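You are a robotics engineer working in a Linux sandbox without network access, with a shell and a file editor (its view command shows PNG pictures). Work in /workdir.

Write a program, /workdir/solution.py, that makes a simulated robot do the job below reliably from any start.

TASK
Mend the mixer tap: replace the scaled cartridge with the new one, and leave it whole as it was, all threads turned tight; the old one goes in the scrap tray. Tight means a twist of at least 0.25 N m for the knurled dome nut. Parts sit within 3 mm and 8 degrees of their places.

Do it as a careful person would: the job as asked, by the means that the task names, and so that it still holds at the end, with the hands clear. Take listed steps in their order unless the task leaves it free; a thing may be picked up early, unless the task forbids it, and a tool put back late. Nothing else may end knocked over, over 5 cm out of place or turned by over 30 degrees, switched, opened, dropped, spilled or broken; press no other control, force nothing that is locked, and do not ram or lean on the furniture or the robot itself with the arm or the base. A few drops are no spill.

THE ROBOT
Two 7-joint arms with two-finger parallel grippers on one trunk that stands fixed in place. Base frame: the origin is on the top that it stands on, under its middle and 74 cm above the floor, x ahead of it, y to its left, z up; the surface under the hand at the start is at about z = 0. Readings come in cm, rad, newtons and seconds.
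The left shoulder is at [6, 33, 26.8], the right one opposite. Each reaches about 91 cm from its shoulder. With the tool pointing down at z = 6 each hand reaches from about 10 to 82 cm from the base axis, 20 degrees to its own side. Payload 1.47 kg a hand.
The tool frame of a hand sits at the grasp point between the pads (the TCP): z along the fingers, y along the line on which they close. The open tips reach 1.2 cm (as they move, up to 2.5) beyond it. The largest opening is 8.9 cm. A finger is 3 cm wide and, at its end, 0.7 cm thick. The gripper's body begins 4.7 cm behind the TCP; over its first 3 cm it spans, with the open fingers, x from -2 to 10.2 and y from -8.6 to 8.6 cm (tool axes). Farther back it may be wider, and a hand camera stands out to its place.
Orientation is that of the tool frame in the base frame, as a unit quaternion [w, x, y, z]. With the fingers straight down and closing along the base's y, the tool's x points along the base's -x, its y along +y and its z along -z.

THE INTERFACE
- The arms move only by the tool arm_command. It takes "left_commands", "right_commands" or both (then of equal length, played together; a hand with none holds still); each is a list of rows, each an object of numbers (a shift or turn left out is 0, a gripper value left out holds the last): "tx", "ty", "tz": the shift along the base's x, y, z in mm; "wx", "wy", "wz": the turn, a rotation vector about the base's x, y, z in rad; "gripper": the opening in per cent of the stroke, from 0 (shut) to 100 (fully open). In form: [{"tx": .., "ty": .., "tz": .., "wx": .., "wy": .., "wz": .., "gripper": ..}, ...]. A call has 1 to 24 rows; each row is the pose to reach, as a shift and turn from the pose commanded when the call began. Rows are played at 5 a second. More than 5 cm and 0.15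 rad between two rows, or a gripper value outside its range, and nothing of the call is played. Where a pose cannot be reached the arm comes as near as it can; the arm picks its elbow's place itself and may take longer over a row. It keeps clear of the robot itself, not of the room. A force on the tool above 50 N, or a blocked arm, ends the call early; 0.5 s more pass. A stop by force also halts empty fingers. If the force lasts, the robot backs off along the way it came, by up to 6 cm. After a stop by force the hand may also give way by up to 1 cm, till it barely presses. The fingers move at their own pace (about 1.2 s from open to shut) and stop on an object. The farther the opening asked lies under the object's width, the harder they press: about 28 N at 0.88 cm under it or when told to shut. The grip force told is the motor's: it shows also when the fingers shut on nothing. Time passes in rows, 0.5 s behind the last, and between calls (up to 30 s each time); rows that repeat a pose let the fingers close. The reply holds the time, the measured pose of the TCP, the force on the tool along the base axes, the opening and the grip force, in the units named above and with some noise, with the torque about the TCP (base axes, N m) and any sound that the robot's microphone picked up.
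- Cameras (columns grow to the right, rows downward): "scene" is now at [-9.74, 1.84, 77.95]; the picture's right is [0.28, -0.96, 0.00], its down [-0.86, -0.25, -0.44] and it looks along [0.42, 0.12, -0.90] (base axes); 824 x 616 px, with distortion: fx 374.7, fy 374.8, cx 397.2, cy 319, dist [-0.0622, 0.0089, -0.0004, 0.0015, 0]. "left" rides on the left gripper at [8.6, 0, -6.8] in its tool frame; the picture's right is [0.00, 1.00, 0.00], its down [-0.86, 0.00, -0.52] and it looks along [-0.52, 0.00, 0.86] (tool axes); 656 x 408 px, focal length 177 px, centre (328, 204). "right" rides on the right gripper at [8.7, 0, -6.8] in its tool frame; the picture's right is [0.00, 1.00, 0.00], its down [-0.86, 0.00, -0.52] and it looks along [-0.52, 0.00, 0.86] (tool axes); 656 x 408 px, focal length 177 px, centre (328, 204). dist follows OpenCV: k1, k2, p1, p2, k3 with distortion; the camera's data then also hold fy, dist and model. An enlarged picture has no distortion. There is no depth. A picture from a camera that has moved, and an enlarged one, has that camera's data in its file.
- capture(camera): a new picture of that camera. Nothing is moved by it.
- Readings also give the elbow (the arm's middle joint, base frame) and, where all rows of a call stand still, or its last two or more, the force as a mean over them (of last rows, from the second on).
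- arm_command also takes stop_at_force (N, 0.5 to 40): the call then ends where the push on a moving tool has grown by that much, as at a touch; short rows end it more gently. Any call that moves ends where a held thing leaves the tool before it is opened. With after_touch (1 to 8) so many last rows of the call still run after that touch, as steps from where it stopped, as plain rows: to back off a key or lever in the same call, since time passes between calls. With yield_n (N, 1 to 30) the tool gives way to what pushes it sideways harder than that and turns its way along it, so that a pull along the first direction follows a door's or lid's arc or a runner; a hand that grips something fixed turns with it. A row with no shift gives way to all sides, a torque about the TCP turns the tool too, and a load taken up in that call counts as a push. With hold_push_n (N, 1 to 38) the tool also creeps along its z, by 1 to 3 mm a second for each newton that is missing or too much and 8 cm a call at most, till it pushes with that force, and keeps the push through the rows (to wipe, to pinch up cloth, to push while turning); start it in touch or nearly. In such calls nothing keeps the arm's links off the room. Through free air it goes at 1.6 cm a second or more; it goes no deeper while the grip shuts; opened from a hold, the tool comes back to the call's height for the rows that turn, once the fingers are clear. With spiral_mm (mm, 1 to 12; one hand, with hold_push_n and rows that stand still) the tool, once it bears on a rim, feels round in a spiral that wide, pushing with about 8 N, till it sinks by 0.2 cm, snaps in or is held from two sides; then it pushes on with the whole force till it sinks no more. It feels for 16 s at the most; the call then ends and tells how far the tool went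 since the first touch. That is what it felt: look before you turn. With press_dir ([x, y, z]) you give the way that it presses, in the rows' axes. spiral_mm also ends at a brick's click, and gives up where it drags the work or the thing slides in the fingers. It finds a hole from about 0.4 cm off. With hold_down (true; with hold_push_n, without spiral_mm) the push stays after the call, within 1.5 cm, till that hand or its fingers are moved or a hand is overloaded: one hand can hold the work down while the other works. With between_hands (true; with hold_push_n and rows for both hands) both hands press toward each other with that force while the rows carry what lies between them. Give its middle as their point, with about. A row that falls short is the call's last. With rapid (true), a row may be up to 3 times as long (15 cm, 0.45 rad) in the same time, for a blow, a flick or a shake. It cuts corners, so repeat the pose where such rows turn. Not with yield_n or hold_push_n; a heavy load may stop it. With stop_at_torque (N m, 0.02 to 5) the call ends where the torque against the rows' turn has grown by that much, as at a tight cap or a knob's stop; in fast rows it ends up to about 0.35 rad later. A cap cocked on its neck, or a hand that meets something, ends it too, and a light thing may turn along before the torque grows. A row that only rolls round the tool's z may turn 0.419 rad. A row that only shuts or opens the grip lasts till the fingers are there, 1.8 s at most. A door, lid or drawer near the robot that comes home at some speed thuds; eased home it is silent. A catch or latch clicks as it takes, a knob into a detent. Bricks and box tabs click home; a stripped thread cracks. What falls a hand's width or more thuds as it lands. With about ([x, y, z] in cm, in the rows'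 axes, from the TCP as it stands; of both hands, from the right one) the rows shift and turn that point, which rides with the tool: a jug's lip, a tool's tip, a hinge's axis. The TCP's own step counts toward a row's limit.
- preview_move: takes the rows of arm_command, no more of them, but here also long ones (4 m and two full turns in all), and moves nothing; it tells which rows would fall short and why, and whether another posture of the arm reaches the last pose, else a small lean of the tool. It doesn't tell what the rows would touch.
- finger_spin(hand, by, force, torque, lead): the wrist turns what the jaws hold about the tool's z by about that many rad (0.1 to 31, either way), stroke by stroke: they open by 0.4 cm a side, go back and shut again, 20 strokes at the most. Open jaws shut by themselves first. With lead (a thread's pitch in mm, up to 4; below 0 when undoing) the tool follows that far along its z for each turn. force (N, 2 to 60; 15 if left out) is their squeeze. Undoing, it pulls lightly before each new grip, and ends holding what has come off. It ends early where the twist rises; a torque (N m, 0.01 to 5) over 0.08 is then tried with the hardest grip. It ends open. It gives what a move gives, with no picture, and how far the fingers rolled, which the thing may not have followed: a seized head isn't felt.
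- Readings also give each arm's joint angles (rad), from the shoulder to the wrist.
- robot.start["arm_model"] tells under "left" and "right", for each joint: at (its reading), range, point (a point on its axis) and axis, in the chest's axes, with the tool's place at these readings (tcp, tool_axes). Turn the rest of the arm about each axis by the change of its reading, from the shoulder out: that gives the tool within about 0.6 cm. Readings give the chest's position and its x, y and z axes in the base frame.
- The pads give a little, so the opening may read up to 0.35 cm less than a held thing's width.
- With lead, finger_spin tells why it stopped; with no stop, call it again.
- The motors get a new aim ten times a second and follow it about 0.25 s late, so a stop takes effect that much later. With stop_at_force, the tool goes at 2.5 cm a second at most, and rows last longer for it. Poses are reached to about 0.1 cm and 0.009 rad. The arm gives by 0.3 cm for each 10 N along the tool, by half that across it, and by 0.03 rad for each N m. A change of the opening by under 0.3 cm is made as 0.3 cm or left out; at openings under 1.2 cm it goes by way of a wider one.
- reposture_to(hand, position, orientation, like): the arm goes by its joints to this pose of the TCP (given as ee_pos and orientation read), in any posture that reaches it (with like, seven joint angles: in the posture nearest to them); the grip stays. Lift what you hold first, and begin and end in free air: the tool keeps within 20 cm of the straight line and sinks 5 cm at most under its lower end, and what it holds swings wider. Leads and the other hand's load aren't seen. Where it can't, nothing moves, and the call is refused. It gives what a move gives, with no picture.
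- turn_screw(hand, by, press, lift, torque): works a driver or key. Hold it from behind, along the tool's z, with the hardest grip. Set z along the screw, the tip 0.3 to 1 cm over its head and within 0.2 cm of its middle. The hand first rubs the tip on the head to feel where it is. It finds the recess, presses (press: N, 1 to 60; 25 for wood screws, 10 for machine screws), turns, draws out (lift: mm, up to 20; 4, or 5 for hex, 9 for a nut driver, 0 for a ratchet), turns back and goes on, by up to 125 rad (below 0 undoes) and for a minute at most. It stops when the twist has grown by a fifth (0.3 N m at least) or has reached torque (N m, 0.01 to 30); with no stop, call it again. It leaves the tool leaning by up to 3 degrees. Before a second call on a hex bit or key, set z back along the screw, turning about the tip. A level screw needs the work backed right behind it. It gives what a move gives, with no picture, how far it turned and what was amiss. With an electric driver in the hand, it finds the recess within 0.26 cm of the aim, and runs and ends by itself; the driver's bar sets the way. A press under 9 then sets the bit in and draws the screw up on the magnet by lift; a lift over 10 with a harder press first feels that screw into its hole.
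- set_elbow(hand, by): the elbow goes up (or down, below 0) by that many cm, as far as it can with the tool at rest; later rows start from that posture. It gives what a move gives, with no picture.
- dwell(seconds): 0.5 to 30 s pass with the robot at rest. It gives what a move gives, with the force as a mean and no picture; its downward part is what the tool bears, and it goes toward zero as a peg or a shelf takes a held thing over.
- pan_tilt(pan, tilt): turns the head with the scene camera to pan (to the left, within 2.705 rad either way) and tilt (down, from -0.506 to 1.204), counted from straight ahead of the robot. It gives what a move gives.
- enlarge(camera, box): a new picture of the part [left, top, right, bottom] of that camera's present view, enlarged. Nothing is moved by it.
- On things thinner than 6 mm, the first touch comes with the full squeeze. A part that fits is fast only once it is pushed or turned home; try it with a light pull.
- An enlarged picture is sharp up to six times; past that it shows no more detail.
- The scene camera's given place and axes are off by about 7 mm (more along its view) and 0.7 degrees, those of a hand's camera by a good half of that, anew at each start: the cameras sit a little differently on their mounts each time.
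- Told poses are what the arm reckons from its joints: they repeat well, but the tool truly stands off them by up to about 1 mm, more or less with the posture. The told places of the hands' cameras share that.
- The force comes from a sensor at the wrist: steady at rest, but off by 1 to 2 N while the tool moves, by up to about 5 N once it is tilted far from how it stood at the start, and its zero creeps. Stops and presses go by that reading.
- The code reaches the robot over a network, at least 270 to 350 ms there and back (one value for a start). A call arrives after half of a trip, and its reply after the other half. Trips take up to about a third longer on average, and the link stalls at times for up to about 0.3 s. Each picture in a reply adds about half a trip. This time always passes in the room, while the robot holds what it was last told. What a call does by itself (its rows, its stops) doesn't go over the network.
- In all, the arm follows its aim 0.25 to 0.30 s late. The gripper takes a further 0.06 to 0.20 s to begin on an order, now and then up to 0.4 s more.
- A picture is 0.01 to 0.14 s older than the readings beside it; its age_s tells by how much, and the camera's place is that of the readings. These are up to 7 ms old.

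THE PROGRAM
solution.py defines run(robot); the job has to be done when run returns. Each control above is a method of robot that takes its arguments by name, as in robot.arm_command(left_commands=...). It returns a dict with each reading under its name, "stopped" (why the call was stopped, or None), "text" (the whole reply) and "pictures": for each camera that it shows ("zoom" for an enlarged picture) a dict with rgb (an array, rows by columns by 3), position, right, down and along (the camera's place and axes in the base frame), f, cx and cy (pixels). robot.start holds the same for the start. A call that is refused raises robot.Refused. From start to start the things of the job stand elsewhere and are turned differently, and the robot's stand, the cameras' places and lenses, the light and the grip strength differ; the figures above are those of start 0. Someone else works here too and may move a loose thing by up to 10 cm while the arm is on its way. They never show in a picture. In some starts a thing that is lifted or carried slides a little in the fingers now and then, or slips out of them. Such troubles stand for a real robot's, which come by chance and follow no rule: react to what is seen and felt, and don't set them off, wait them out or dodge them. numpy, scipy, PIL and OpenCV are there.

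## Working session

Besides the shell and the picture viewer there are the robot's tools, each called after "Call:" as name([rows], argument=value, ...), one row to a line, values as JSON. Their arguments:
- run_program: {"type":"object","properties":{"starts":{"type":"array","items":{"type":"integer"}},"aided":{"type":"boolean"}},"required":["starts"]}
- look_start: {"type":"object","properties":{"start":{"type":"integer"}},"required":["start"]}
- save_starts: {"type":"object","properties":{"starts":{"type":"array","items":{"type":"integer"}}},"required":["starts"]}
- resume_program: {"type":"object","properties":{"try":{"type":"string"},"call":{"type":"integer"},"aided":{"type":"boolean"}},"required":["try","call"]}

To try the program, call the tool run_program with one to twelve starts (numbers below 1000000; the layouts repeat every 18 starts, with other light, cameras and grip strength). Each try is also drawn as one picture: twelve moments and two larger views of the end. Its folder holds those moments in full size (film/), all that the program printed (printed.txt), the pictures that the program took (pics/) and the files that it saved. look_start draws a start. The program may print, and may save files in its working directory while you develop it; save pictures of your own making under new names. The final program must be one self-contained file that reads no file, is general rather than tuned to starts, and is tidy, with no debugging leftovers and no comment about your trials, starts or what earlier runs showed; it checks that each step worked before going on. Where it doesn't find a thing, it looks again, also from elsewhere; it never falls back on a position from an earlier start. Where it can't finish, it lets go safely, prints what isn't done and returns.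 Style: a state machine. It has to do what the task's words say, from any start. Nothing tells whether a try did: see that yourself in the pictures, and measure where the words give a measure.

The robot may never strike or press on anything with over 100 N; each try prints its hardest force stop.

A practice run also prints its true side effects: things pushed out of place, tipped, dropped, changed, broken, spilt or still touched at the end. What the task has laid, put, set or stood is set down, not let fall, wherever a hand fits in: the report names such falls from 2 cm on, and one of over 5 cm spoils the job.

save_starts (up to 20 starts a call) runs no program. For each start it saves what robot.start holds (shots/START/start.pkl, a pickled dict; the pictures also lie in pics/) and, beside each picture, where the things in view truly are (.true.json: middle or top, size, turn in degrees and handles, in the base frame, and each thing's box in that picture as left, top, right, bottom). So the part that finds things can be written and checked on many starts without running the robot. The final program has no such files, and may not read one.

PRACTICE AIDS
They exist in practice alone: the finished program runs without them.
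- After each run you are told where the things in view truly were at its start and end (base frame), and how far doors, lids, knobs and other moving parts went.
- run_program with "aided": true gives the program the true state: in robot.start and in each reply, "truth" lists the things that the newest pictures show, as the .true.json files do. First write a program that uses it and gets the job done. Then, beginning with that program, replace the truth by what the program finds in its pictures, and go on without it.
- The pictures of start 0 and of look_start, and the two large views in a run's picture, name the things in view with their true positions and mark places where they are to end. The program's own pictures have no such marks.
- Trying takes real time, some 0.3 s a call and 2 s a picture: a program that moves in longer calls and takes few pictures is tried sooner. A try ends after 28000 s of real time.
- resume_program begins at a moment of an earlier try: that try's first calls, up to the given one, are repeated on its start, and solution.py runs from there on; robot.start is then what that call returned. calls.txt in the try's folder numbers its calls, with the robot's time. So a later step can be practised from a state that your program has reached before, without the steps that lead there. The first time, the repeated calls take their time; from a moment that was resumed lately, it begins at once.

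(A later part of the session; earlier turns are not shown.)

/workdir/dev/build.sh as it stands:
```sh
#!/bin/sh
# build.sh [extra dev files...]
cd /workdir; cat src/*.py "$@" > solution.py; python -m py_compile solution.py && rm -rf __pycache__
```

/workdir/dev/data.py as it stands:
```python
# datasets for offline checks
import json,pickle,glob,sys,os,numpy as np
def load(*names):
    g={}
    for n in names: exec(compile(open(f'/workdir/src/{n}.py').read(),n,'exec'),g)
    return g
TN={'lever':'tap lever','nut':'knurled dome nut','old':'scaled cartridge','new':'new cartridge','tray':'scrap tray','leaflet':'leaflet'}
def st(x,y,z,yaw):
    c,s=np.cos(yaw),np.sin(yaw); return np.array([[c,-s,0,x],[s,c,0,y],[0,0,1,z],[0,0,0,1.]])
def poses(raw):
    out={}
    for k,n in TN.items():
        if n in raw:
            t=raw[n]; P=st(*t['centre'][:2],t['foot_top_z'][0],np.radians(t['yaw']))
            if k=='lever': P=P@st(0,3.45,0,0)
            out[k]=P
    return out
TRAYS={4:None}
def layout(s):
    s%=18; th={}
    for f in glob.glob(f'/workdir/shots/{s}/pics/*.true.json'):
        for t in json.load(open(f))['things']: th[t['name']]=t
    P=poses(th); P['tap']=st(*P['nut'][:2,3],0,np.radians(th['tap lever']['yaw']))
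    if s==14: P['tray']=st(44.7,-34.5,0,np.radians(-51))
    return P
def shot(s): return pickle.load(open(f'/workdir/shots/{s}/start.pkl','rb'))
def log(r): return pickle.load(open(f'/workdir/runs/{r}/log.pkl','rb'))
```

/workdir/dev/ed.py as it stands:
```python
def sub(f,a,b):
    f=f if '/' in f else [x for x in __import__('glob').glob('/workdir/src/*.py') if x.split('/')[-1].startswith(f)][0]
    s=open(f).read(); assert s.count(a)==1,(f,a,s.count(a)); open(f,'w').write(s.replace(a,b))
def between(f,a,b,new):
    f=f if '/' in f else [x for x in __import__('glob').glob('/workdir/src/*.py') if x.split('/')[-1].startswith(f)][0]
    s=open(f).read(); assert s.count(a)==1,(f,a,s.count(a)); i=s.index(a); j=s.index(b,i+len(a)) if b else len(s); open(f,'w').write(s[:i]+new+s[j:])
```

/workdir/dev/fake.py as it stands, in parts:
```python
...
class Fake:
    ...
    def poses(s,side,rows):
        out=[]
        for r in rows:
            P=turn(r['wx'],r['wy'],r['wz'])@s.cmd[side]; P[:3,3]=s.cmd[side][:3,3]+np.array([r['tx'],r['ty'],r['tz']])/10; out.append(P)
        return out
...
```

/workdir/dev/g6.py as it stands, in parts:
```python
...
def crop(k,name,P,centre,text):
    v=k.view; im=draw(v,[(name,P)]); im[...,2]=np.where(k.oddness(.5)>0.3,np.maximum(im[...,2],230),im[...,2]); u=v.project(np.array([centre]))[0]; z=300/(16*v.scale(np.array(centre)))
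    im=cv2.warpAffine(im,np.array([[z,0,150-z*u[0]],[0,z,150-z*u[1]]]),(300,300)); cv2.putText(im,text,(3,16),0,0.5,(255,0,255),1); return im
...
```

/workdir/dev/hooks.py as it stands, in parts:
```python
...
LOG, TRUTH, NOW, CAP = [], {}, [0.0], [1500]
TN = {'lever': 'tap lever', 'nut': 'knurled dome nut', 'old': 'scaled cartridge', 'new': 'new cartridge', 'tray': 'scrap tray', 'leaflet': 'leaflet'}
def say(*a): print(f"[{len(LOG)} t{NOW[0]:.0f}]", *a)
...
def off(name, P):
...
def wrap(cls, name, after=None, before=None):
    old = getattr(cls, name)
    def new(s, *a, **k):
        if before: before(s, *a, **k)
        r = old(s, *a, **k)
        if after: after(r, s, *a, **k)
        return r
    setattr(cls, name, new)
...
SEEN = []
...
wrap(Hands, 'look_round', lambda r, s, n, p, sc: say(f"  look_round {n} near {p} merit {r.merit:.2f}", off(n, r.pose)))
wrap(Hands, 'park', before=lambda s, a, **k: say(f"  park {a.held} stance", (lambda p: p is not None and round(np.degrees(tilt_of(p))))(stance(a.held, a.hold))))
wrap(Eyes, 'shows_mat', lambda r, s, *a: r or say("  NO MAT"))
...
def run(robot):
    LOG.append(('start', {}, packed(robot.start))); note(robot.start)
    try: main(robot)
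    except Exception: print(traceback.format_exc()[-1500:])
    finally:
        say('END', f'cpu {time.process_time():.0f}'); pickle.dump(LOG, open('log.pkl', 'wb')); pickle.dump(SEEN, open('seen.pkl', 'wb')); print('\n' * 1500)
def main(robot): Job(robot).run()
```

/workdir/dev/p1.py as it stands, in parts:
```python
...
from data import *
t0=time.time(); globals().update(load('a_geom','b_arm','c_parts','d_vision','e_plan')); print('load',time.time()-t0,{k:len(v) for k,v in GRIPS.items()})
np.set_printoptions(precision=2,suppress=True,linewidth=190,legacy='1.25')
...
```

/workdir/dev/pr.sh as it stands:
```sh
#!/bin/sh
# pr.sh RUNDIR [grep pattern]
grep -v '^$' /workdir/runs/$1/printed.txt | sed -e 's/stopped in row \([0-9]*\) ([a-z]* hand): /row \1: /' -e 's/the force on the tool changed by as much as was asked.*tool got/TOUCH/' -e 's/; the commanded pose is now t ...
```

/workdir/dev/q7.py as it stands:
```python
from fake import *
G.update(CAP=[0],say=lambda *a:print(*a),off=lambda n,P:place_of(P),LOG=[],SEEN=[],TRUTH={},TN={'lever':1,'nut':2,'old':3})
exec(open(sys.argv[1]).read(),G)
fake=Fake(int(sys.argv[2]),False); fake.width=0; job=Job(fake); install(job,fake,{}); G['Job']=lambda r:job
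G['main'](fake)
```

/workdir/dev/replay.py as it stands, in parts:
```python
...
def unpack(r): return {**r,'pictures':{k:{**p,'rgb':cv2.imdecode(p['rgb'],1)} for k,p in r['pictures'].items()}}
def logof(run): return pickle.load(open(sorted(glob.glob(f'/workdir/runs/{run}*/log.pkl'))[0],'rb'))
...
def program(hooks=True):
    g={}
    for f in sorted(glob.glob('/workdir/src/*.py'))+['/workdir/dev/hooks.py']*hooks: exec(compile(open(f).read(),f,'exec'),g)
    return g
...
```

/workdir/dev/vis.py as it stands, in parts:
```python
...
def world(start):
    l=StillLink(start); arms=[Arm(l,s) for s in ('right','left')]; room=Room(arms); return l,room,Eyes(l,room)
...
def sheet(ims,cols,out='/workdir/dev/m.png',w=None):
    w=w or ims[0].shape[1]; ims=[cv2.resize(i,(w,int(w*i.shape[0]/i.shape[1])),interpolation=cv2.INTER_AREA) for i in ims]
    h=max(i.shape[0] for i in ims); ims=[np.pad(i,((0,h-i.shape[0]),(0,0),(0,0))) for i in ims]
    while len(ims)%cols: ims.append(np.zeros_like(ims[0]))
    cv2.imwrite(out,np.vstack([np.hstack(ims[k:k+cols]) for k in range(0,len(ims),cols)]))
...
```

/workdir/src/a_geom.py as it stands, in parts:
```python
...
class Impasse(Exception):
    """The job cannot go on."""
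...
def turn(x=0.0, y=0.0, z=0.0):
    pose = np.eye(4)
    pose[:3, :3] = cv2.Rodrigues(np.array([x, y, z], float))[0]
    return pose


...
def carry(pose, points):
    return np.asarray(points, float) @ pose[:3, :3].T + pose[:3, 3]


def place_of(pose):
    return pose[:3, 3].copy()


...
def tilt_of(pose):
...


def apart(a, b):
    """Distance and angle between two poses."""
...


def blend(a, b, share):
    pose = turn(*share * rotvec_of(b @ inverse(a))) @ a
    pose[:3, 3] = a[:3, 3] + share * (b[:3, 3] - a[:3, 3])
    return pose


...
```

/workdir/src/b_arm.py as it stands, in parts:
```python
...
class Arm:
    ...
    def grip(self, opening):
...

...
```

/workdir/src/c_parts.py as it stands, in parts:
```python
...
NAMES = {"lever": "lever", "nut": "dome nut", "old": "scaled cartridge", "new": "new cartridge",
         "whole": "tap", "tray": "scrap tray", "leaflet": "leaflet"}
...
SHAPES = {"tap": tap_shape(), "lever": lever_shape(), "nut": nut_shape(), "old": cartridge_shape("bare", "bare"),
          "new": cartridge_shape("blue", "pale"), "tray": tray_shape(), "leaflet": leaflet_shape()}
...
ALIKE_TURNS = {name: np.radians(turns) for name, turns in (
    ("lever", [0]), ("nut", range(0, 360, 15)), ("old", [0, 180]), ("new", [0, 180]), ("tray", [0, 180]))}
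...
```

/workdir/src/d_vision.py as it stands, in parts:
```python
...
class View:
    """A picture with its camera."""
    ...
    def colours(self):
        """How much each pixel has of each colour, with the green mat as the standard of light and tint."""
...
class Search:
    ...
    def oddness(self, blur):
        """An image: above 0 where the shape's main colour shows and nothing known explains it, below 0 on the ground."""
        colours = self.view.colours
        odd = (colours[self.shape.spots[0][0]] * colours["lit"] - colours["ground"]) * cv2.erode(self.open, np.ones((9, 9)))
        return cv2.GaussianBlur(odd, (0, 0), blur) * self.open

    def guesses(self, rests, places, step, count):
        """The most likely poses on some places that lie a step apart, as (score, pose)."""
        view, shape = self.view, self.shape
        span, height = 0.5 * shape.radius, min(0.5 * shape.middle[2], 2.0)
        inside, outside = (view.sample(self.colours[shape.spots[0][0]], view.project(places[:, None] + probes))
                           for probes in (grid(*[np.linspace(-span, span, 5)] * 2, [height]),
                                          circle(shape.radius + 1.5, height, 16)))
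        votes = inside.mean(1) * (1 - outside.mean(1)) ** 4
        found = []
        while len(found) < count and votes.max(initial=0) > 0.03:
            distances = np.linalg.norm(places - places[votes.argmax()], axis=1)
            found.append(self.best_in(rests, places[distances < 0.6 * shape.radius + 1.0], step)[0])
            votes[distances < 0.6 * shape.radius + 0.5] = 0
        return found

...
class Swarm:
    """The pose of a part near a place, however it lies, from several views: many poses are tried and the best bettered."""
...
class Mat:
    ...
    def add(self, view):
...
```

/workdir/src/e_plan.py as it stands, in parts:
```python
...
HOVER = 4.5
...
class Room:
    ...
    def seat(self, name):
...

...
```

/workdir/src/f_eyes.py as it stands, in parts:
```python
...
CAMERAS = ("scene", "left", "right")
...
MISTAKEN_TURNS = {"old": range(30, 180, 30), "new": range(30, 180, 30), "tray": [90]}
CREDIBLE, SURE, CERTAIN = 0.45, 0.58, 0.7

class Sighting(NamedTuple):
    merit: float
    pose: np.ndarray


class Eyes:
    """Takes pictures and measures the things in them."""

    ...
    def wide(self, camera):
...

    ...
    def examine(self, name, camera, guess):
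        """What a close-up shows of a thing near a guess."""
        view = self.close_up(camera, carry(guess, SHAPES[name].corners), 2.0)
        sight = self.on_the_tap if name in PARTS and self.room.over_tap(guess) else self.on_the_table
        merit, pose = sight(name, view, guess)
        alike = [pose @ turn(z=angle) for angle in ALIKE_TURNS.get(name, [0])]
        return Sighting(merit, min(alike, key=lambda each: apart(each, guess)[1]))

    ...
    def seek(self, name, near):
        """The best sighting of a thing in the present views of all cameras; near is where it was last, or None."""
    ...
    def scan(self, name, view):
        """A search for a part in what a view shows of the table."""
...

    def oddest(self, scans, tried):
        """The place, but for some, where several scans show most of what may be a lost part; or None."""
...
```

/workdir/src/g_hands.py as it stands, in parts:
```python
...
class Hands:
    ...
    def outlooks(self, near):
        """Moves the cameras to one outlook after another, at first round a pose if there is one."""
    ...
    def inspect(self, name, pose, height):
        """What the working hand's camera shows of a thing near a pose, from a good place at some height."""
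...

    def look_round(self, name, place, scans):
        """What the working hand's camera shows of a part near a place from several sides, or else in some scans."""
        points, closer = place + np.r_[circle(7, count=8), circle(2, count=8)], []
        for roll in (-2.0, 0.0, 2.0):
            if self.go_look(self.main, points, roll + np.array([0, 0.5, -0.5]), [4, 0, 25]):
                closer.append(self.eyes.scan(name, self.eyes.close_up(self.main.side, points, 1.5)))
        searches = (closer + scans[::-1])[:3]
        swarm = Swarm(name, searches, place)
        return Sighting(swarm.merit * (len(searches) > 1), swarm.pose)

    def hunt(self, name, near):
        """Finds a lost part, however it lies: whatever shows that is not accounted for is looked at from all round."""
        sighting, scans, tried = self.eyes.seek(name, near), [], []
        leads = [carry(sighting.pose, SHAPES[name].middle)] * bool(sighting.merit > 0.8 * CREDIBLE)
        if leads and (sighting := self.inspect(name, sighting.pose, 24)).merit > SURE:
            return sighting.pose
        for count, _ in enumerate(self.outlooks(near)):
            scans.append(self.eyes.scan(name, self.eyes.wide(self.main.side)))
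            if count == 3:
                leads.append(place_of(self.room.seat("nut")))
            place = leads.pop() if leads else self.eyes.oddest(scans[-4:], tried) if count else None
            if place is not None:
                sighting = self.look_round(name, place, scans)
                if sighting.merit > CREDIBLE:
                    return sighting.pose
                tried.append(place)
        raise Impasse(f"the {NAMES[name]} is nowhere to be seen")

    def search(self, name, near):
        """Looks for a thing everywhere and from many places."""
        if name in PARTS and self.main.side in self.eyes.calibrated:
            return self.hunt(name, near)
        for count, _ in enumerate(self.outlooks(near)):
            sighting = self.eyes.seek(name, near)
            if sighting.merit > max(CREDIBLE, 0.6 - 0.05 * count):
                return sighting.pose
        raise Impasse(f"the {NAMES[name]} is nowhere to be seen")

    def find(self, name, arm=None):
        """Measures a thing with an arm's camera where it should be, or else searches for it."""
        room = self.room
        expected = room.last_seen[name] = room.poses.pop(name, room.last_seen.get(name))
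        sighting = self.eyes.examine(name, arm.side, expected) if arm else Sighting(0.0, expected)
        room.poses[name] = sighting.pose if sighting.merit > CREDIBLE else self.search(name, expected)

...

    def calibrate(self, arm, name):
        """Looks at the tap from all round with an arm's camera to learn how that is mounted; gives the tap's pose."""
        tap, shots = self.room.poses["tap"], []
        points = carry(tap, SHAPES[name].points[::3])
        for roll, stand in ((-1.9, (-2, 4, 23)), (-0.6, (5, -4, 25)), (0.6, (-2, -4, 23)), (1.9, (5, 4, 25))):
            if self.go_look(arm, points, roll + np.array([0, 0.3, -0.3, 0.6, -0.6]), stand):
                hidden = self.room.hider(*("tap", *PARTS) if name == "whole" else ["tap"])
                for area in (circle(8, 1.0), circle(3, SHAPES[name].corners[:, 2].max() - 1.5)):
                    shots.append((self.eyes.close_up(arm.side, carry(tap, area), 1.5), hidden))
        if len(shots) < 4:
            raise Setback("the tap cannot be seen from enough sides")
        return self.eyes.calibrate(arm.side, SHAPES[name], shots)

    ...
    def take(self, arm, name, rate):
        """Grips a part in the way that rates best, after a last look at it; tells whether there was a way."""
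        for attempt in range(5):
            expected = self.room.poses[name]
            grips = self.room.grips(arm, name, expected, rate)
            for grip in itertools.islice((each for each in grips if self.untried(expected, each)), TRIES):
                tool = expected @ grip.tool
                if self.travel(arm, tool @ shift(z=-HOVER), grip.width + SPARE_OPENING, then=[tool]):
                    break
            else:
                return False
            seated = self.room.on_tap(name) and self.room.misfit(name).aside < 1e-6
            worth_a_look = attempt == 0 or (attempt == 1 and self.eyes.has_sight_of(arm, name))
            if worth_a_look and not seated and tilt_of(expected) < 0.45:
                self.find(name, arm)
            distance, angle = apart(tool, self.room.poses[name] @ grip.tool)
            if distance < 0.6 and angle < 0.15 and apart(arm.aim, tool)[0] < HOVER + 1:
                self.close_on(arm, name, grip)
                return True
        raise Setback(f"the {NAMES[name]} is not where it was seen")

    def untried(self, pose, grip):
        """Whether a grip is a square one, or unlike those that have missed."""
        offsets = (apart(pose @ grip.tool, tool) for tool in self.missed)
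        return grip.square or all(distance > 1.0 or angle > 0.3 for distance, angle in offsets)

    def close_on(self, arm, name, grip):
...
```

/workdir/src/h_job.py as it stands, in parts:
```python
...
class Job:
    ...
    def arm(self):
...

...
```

View /workdir/dev/m.png

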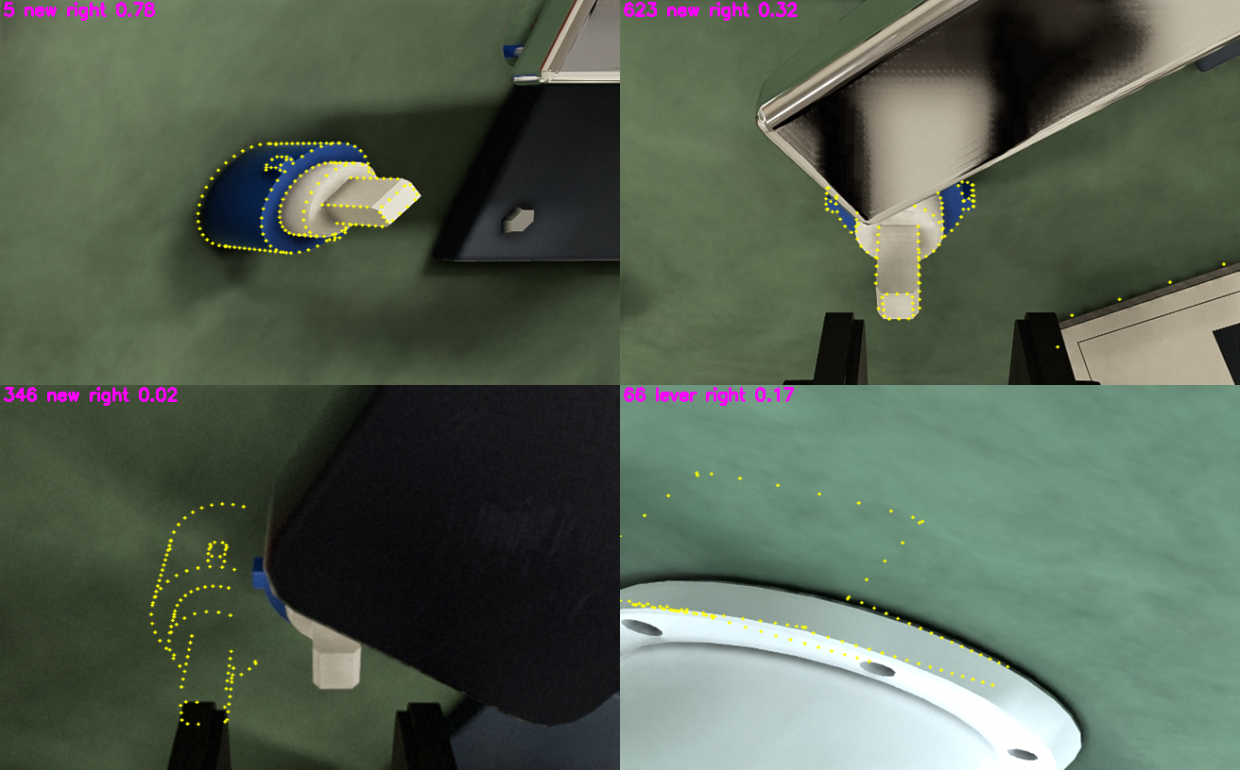

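```bash
cd /workdir/dev; cat g6.py; cat cases.py | head -40
```

```text
# g6.py PATTERN.. : Swarm on saved cases; WRONG=1 also tries the other parts and an empty place
from cases import *
def scans(c,shots,name): return [Search(s['view'],SHAPES[name],lambda v,p,h=s['hidden']: h(v,p)|(c['room'].mat.margin(p)==0)) for s in shots]
def crop(k,name,P,centre,text):
    v=k.view; im=draw(v,[(name,P)]); im[...,2]=np.where(k.oddness(.5)>0.3,np.maximum(im[...,2],230),im[...,2]); u=v.project(np.array([centre]))[0]; z=300/(16*v.scale(np.array(centre)))
    im=cv2.warpAffine(im,np.array([[z,0,150-z*u[0]],[0,z,150-z*u[1]]]),(300,300)); cv2.putText(im,text,(3,16),0,0.5,(255,0,255),1); return im
if __name__=='__main__':
    ims=[]; rng=np.random.default_rng(0)
    for f in [f for a in sys.argv[1:] for f in sorted(glob.glob(f'cases/*{a}*.pkl'))]:
        c=load_case(f); name=c['name']; T=c['truth']; shots=spread_out(c['shots'],3); t0=time.time()
        centre=np.array(T['centre'])+np.r_[rng.uniform(-2,2,2),0]; S=scans(c,shots,name); w=Swarm(name,S,centre); P=w.pose
        d=carry(P,SHAPES[name].middle)-T['centre']; dt=np.degrees(tilt_of(P))-T.get('tilt',0); bad=np.abs(d).max()>0.45 or abs(dt)>10
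        txt=f"{f[6:-4]:23} n{len(shots)} t{T.get('tilt')} m {w.merit:.2f} {np.array(w.terms)} d {np.linalg.norm(d):.2f} {dt:.0f} {time.time()-t0:.0f}s "+'BAD'*int(bad)
        if 'WRONG' in os.environ:
            for o in PARTS:
                if o!=name: x=Swarm(o,scans(c,shots,o),centre); txt+=f" {o} {x.merit:.2f}"+(f"{np.array(x.terms)}" if x.merit>0.45 else '')
        print(txt,flush=True)
        if bad or 'SHOW' in os.environ: ims+=[crop(k,name,P,T['centre'],f[6:-4]) for k in S]+[np.zeros((300,300,3),np.uint8)]*(3-len(S))
    if ims: sheet(ims[:24],6)
# cases.py RUN... : saves, for each rest of a toppled or lodged part, the calibrated views of it (cases/*.pkl)
from vis import *
import replay
TN={'lever':'tap lever','nut':'knurled dome nut','old':'scaled cartridge','new':'new cartridge'}
def load_case(f):
    c=pickle.load(open(f,'rb')); l,room,eyes=world(replay.unpack(c['start']))
    for cam in CAMERAS: room.mat.add(View(l.pictures[cam]))
    for s in c['shots']:
        l.now=s['now']; room.poses={k:p for k,p in s['poses'].items() if k!=c['name']}
        s['view']=View({**s['pic'],'rgb':cv2.imdecode(s['pic']['rgb'],1)},s['corr']); s['hidden']=room.hider()
    c.update(room=room,eyes=eyes,link=l); return c
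def spread_out(shots,n=4,gap=6):
    got=[]
    for s in sorted(shots,key=lambda s:-min(s['scale'],25)*s['free']):
        if s['free']>0.3 and len(got)<n and all(np.linalg.norm(s['view'].eye-g['view'].eye)>gap for g in got): got.append(s)
    return got
if __name__=='__main__':
  for run in sys.argv[1:]:
    d=f'/workdir/runs/{run}'
    if not os.path.exists(d+'/seen.pkl'): continue
    L=replay.logof(run+'/..'+'/'+run+'/.') if 0 else pickle.load(open(d+'/log.pkl','rb')); S=pickle.load(open(d+'/seen.pkl','rb')); groups={}; now=L[0][2]
    l,room,eyes=world(replay.unpack(L[0][2]))
    for i,(n,a,r) in enumerate(L):
        if 'left_ee_pos' in r and n not in('capture','enlarge','preview_move'): now=r
        if n not in('capture','enlarge') or a['camera']=='scene': continue
        rec=min(S,key=lambda s:abs(s[1]-i)); corr=rec[5][a['camera']]
        if np.allclose(corr,np.eye(4)) or any(h[0] for h in rec[4].values()) or 'tap' not in rec[3]: continue
        for name,tn in TN.items():
            t=next((x for x in r.get('truth',[]) if x['name']==tn),None)
            if not t or t['centre'][2]<0: continue
            aside=np.hypot(*(np.array(t['centre'])-place_of(rec[3]['tap']))[:2])
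            if t.get('tilt',0)<4 and not (name in('old','new') and 0.6<aside<4) and not (name not in rec[3] and t['foot_top_z'][0]<3 and 'ALL' in os.environ): continue
            pic=next(iter(r['pictures'].values())); v=View({**pic,'rgb':cv2.imdecode(pic['rgb'],1)},corr); p=np.array(t['centre'])
            l.now=now; room.poses={k:q for k,q in rec[3].items() if k!=name}; pts=p+grid((-1.5,0,1.5),(-1.5,0,1.5),[0.5])
            free=(v.shows(v.project(pts),2*v.scale(p))&~room.hider()(v,pts)).mean()
            key=(name,tuple(np.round(p/0.7).astype(int)),round(t['yaw']/10))
            groups.setdefault(key,dict(name=name,truth=t,run=run,first=i,start=L[0][2],shots=[]))['shots'].append(dict(i=i,pic=pic,corr=corr,now={k:x for k,x in now.items() if k not in('pictures','truth')},poses=dict(rec[3]),scale=v.scale(p),free=free,wide=n=='capture',view=v))
    for c in groups.values():
        best=spread_out(c['shots'])
        if len(best)<2: continue
```

```bash
cd /workdir/dev
cat > g8.py <<'E'
# g8.py RUN idx name x y : Swarm from the three close-ups before a log index
from vis import *
import replay
def views(run,idx,name):
    L=replay.logof(run); S=pickle.load(open(f'/workdir/runs/{run}/seen.pkl','rb')); rec=max((s for s in S if s[1]<idx),key=lambda s:s[1])
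    l,room,eyes=world(replay.unpack(L[0][2])); room.poses={k:p for k,p in rec[3].items() if k!=name}; eyes.corrections=dict(rec[5]); out=[]
    for c in CAMERAS: room.mat.add(View(l.pictures[c]))
    for i in [i for i in range(idx) if L[i][0]=='enlarge'][-3:]:
        l.now=[e[2] for e in L[:i] if 'left_ee_pos' in e[2] and e[0] not in('capture','enlarge','preview_move')][-1]
        out.append(eyes.scan(name,View(replay.unpack(L[i][2])['pictures']['zoom'],eyes.corrections[L[i][1]['camera']])))
    return out
if __name__=='__main__':
    from g6 import crop
    ims=[]
    for a in sys.argv[1:]:
        run,idx,name,x,y=a.split(','); S=views(run,int(idx),name); c=np.array([float(x),float(y),2]); w=Swarm(name,S,c); print(a,w.merit,np.array(w.terms),place_of(w.pose),np.degrees(tilt_of(w.pose)))
        ims+=[crop(k,name,w.pose,c,run) for k in S]
    sheet(ims,3)
E
python g8.py 032_start12,695,new,28,-20 032_start2,427,new,11.5,0
```

```text
032_start12,695,new,28,-20 0.4201488289114401 [0.18 0.71 0.71] [ 27.81 -19.07   0.15] 0.747583004714525
032_start2,427,new,11.5,0 0.4046693092848492 [0.21 0.75 0.59] [11.09  1.19  0.26] 1.2775985576118611
```

View /workdir/dev/m.png

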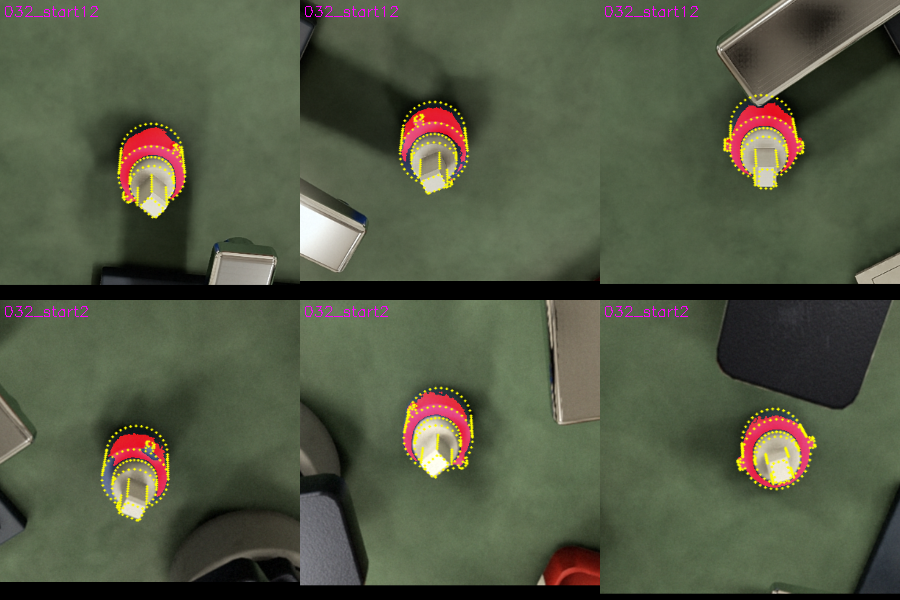

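```bash
cd /workdir/dev
python - <<'E'
from ed import *
between('d_vision','''        colours = self.view.colours
        odd =''','    def guesses','''        colours = self.view.colours
        own = 2 * colours["blue"] if self.shape.spots[0][0] == "blue" else colours["bare"] * colours["lit"]
        odd = (own - colours["ground"]) * cv2.erode(self.open, np.ones((9, 9)))
        return cv2.GaussianBlur(odd, (0, 0), blur) * self.open

''')
sub('a_geom','''def blend(a, b, share):''','''def alike(a, b, distance, angle):
    return bool(np.less(apart(a, b), (distance, angle)).all())


def blend(a, b, share):''')
sub('f_eyes','CREDIBLE, SURE, CERTAIN = 0.45, 0.58, 0.7','FAINT, CREDIBLE, SURE, CERTAIN = 0.25, 0.45, 0.58, 0.7')
sub('f_eyes','''    merit: float
    pose: np.ndarray
''','''    merit: float
    pose: np.ndarray

    def bears_out(self, pose):
        return self.merit > FAINT and alike(self.pose, pose, 1.2, 0.2)
''')
sub('f_eyes','''        alike = [pose @ turn(z=angle) for angle in ALIKE_TURNS.get(name, [0])]
        return Sighting(merit, min(alike, key=lambda each: apart(each, guess)[1]))''','''        twins = [pose @ turn(z=angle) for angle in ALIKE_TURNS.get(name, [0])]
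        return Sighting(merit, min(twins, key=lambda each: apart(each, guess)[1]))''')
between('g_hands','''        searches = (closer + scans[::-1])[:3]''','    def search(self, name, near):','''        searches = (closer + scans[::-1])[:3]
        swarm = Swarm(name, searches, place)
        single = self.eyes.examine(name, self.main.side, swarm.pose)
        if single.bears_out(swarm.pose):
            return Sighting(max(swarm.merit, single.merit) + 0.1, single.pose)
        return Sighting(swarm.merit * (len(searches) > 1), swarm.pose)

    def hunt(self, name, near):
        """Finds a lost part, however it lies: whatever shows that is not accounted for is looked at from all round."""
        middle, scans, tried = SHAPES[name].middle, [], []

        def fresh(place):
            return place is not None and all(np.linalg.norm((place - each)[:2]) > 3 for each in tried)

        for count, _ in enumerate(self.outlooks(near)):
            scans.append(self.eyes.scan(name, self.eyes.wide(self.main.side)))
            sighting, leads = self.eyes.seek(name, near), []
            if sighting.merit > FAINT and fresh(carry(sighting.pose, middle)):
                leads.append(carry(sighting.pose, middle))
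                if (sighting := self.inspect(name, sighting.pose, 24)).merit > SURE:
                    return sighting.pose
            if count > 0:
                leads.append(self.eyes.oddest(scans[-4:], tried))
            if count == 3:
                leads.append(place_of(self.room.seat("nut")))
            for place in filter(fresh, leads):
                sighting = self.look_round(name, place, scans)
                if sighting.merit > CREDIBLE:
                    return sighting.pose
                tried.append(place)
        raise Impasse(f"the {NAMES[name]} is nowhere to be seen")

''')
between('g_hands','''        sighting = self.eyes.examine(name, arm.side, expected) if arm else''','    def calibrate','''        self.note(name, self.eyes.examine(name, arm.side, expected) if arm else Sighting(0.0, expected), expected)

    def look_at(self, name, height):
        """Takes the working hand to a good view of a thing, and measures it anew."""
        expected = self.room.poses[name]
        self.note(name, self.inspect(name, expected, height), expected)

    def note(self, name, sighting, expected):
        good = sighting.merit > CREDIBLE or sighting.bears_out(expected)
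        self.room.poses[name] = sighting.pose if good else self.search(name, expected)

''')
sub('g_hands','''            distance, angle = apart(tool, self.room.poses[name] @ grip.tool)
            if distance < 0.6 and angle < 0.15 and apart(arm.aim, tool)[0] < HOVER + 1:''','''            if alike(tool, self.room.poses[name] @ grip.tool, 0.6, 0.15) and apart(arm.aim, tool)[0] < HOVER + 1:''')
sub('g_hands','''        offsets = (apart(pose @ grip.tool, tool) for tool in self.missed)
        return grip.square or all(distance > 1.0 or angle > 0.3 for distance, angle in offsets)
''','''        return grip.square or not any(alike(pose @ grip.tool, tool, 1.0, 0.3) for tool in self.missed)
''')
sub('/workdir/dev/hooks.py',"wrap(Hands, 'park'","""SWARMS = []
def keep_swarm(r, s, name, searches, place):
    say(f"  swarm {name} n{len(searches)} merit {s.merit:.2f} {np.array(s.terms)}", off(name, s.pose))
    SWARMS.append((len(LOG), name, place, TRUTH.get(TN[name]), s.pose, s.merit, [({k: cv2.imencode('.png', v)[1] if k == 'rgb' else v for k, v in vars(x.view).items() if k not in ('colours', 'gradients')}, cv2.imencode('.png', np.uint8(255 * x.open))[1]) for x in searches]))
wrap(Swarm, '__init__', keep_swarm)
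wrap(Hands, 'shove', lambda r, s, a, n: say(f" {a.side} shoved {n}: {r}"))
wrap(Hands, 'park'""")
sub('/workdir/dev/hooks.py',"pickle.dump(SEEN, open('seen.pkl', 'wb'));","pickle.dump(SEEN, open('seen.pkl', 'wb')); pickle.dump(SWARMS, open('swarms.pkl', 'wb'));")
E
python g8.py 032_start12,695,new,28,-20 032_start2,427,new,11.5,0; python g6.py new | cut -c1-150; ./pr.sh 032_start11 | sed -n '/^\[62 /,/^\[102 /p' | cut -c1-140 | head -5; python k5.py 032_start11 62 74 98
```

```text
032_start12,695,new,28,-20 0.6843479780355962 [0.62 0.76 0.6 ] [ 27.77 -18.88   0.09] 4.540554575250509
032_start2,427,new,11.5,0 0.6653967959372724 [0.53 0.75 0.58] [11.12  1.21  0.33] 1.3567574083392615
026_start3_0208_new     n2 t90 m 0.63 [1.4  1.03 0.55] d 0.21 -4 3s 
026_start7_0180_new     n3 t90 m 0.61 [1.24 0.97 0.53] d 0.10 -3 4s 
026_start7_0242_new     n3 t90 m 0.50 [1.2  0.99 0.44] d 0.28 -6 4s 
027_start15_0184_new    n3 t83 m 0.73 [0.69 0.77 0.64] d 0.11 -1 4s 
027_start15_0300_new    n3 t90 m 0.64 [1.22 0.97 0.56] d 0.15 -6 4s 
027_start7_0226_new     n3 t90 m 0.61 [1.17 0.91 0.53] d 0.22 -2 3s 
027_start7_0442_new     n3 t83 m 0.75 [1.18 0.95 0.65] d 0.04 -2 3s 
[62 t97]   examine lever right merit 0.37 at [20.73 -8.44  0.03] yaw 84 tilt 0 | err [ 0.01 -0.02  0.03] -0deg truetilt 0
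[66 t97]   examine lever right merit 0.17 at [15.79 23.53  0.67] yaw -114 tilt 21 | err [-11.76  33.88  -0.01] 162deg truetilt 0 BAD
[67 t97]   examine lever left merit 0.47 at [21.06 -8.55  0.  ] yaw 84 tilt 0 | err [ 0.35 -0.11 -0.  ] 0deg truetilt 0 BAD
[68 t97]   examine lever left merit 0.54 at [21.06 -8.54  0.01] yaw 84 tilt 0 | err [ 0.35 -0.1   0.01] 0deg truetilt 0 BAD
[69 t97]   examine lever right merit 0.37 at [20.71 -8.44  0.01] yaw 84 tilt 0 | err [-0.01 -0.02  0.01] -0deg truetilt 0
62 lever right 0.36725682 [20.73 -8.44  0.03]
74 lever right 0.30862346 [20.75 -8.37  0.03]
98 lever right 0.4771559 [20.74 -8.46  0.03]
```

View /workdir/dev/m.png

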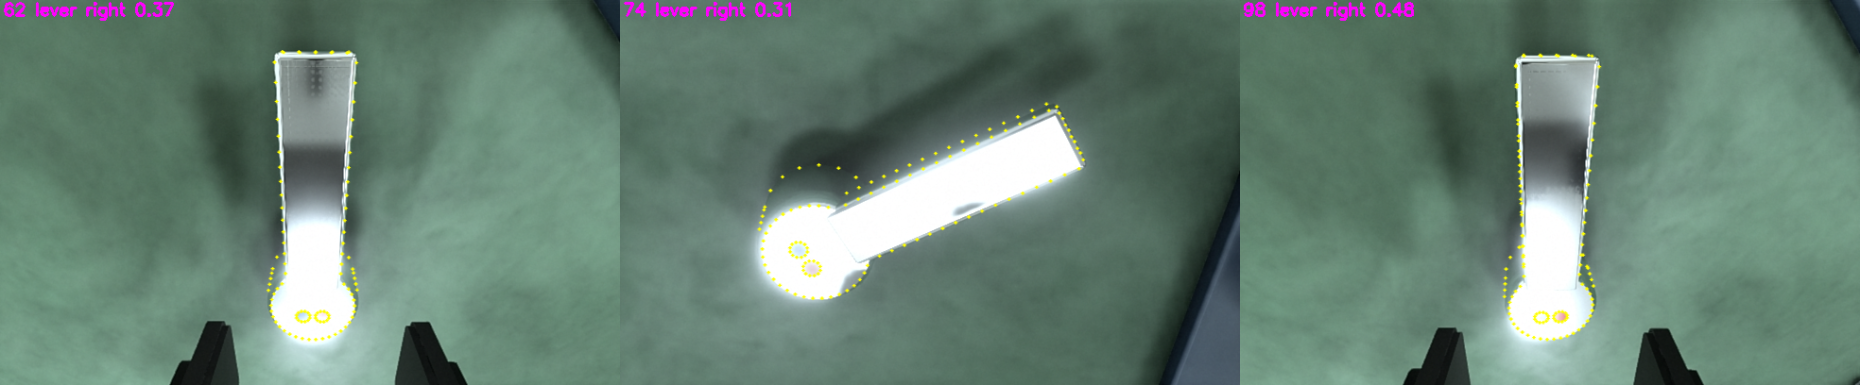

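```bash
cd /workdir/dev; python q7.py x23.py 3 2>&1 | tail -4 | cut -c1-200; python fake.py 5 | tail -2 | cut -c1-300; ./build.sh dev/hooks.py dev/x23.py
```

```text
DROP old [ 1.06 -1.7  14.77] -> None None
RECOVERED old
DROP old [-0.01 -0.89 13.66] -> None None
RECOVERED old
The tap is mended.
5 right idle [40.77 23.67 38.  ] [ 0.26 -0.38 -0.  ] gap 6.0 sim 237s cpu 17s {'short': 0, 'swivel': 0.65, 'moves': 121, 'rep': 17, 'shots': 8, 'puts': 7, 'range1 4.8': -0.0, 'range-1 4.8': -0.0} ['The dome nut withstands 0.50 N m.', 'The tap is mended.'] []
```

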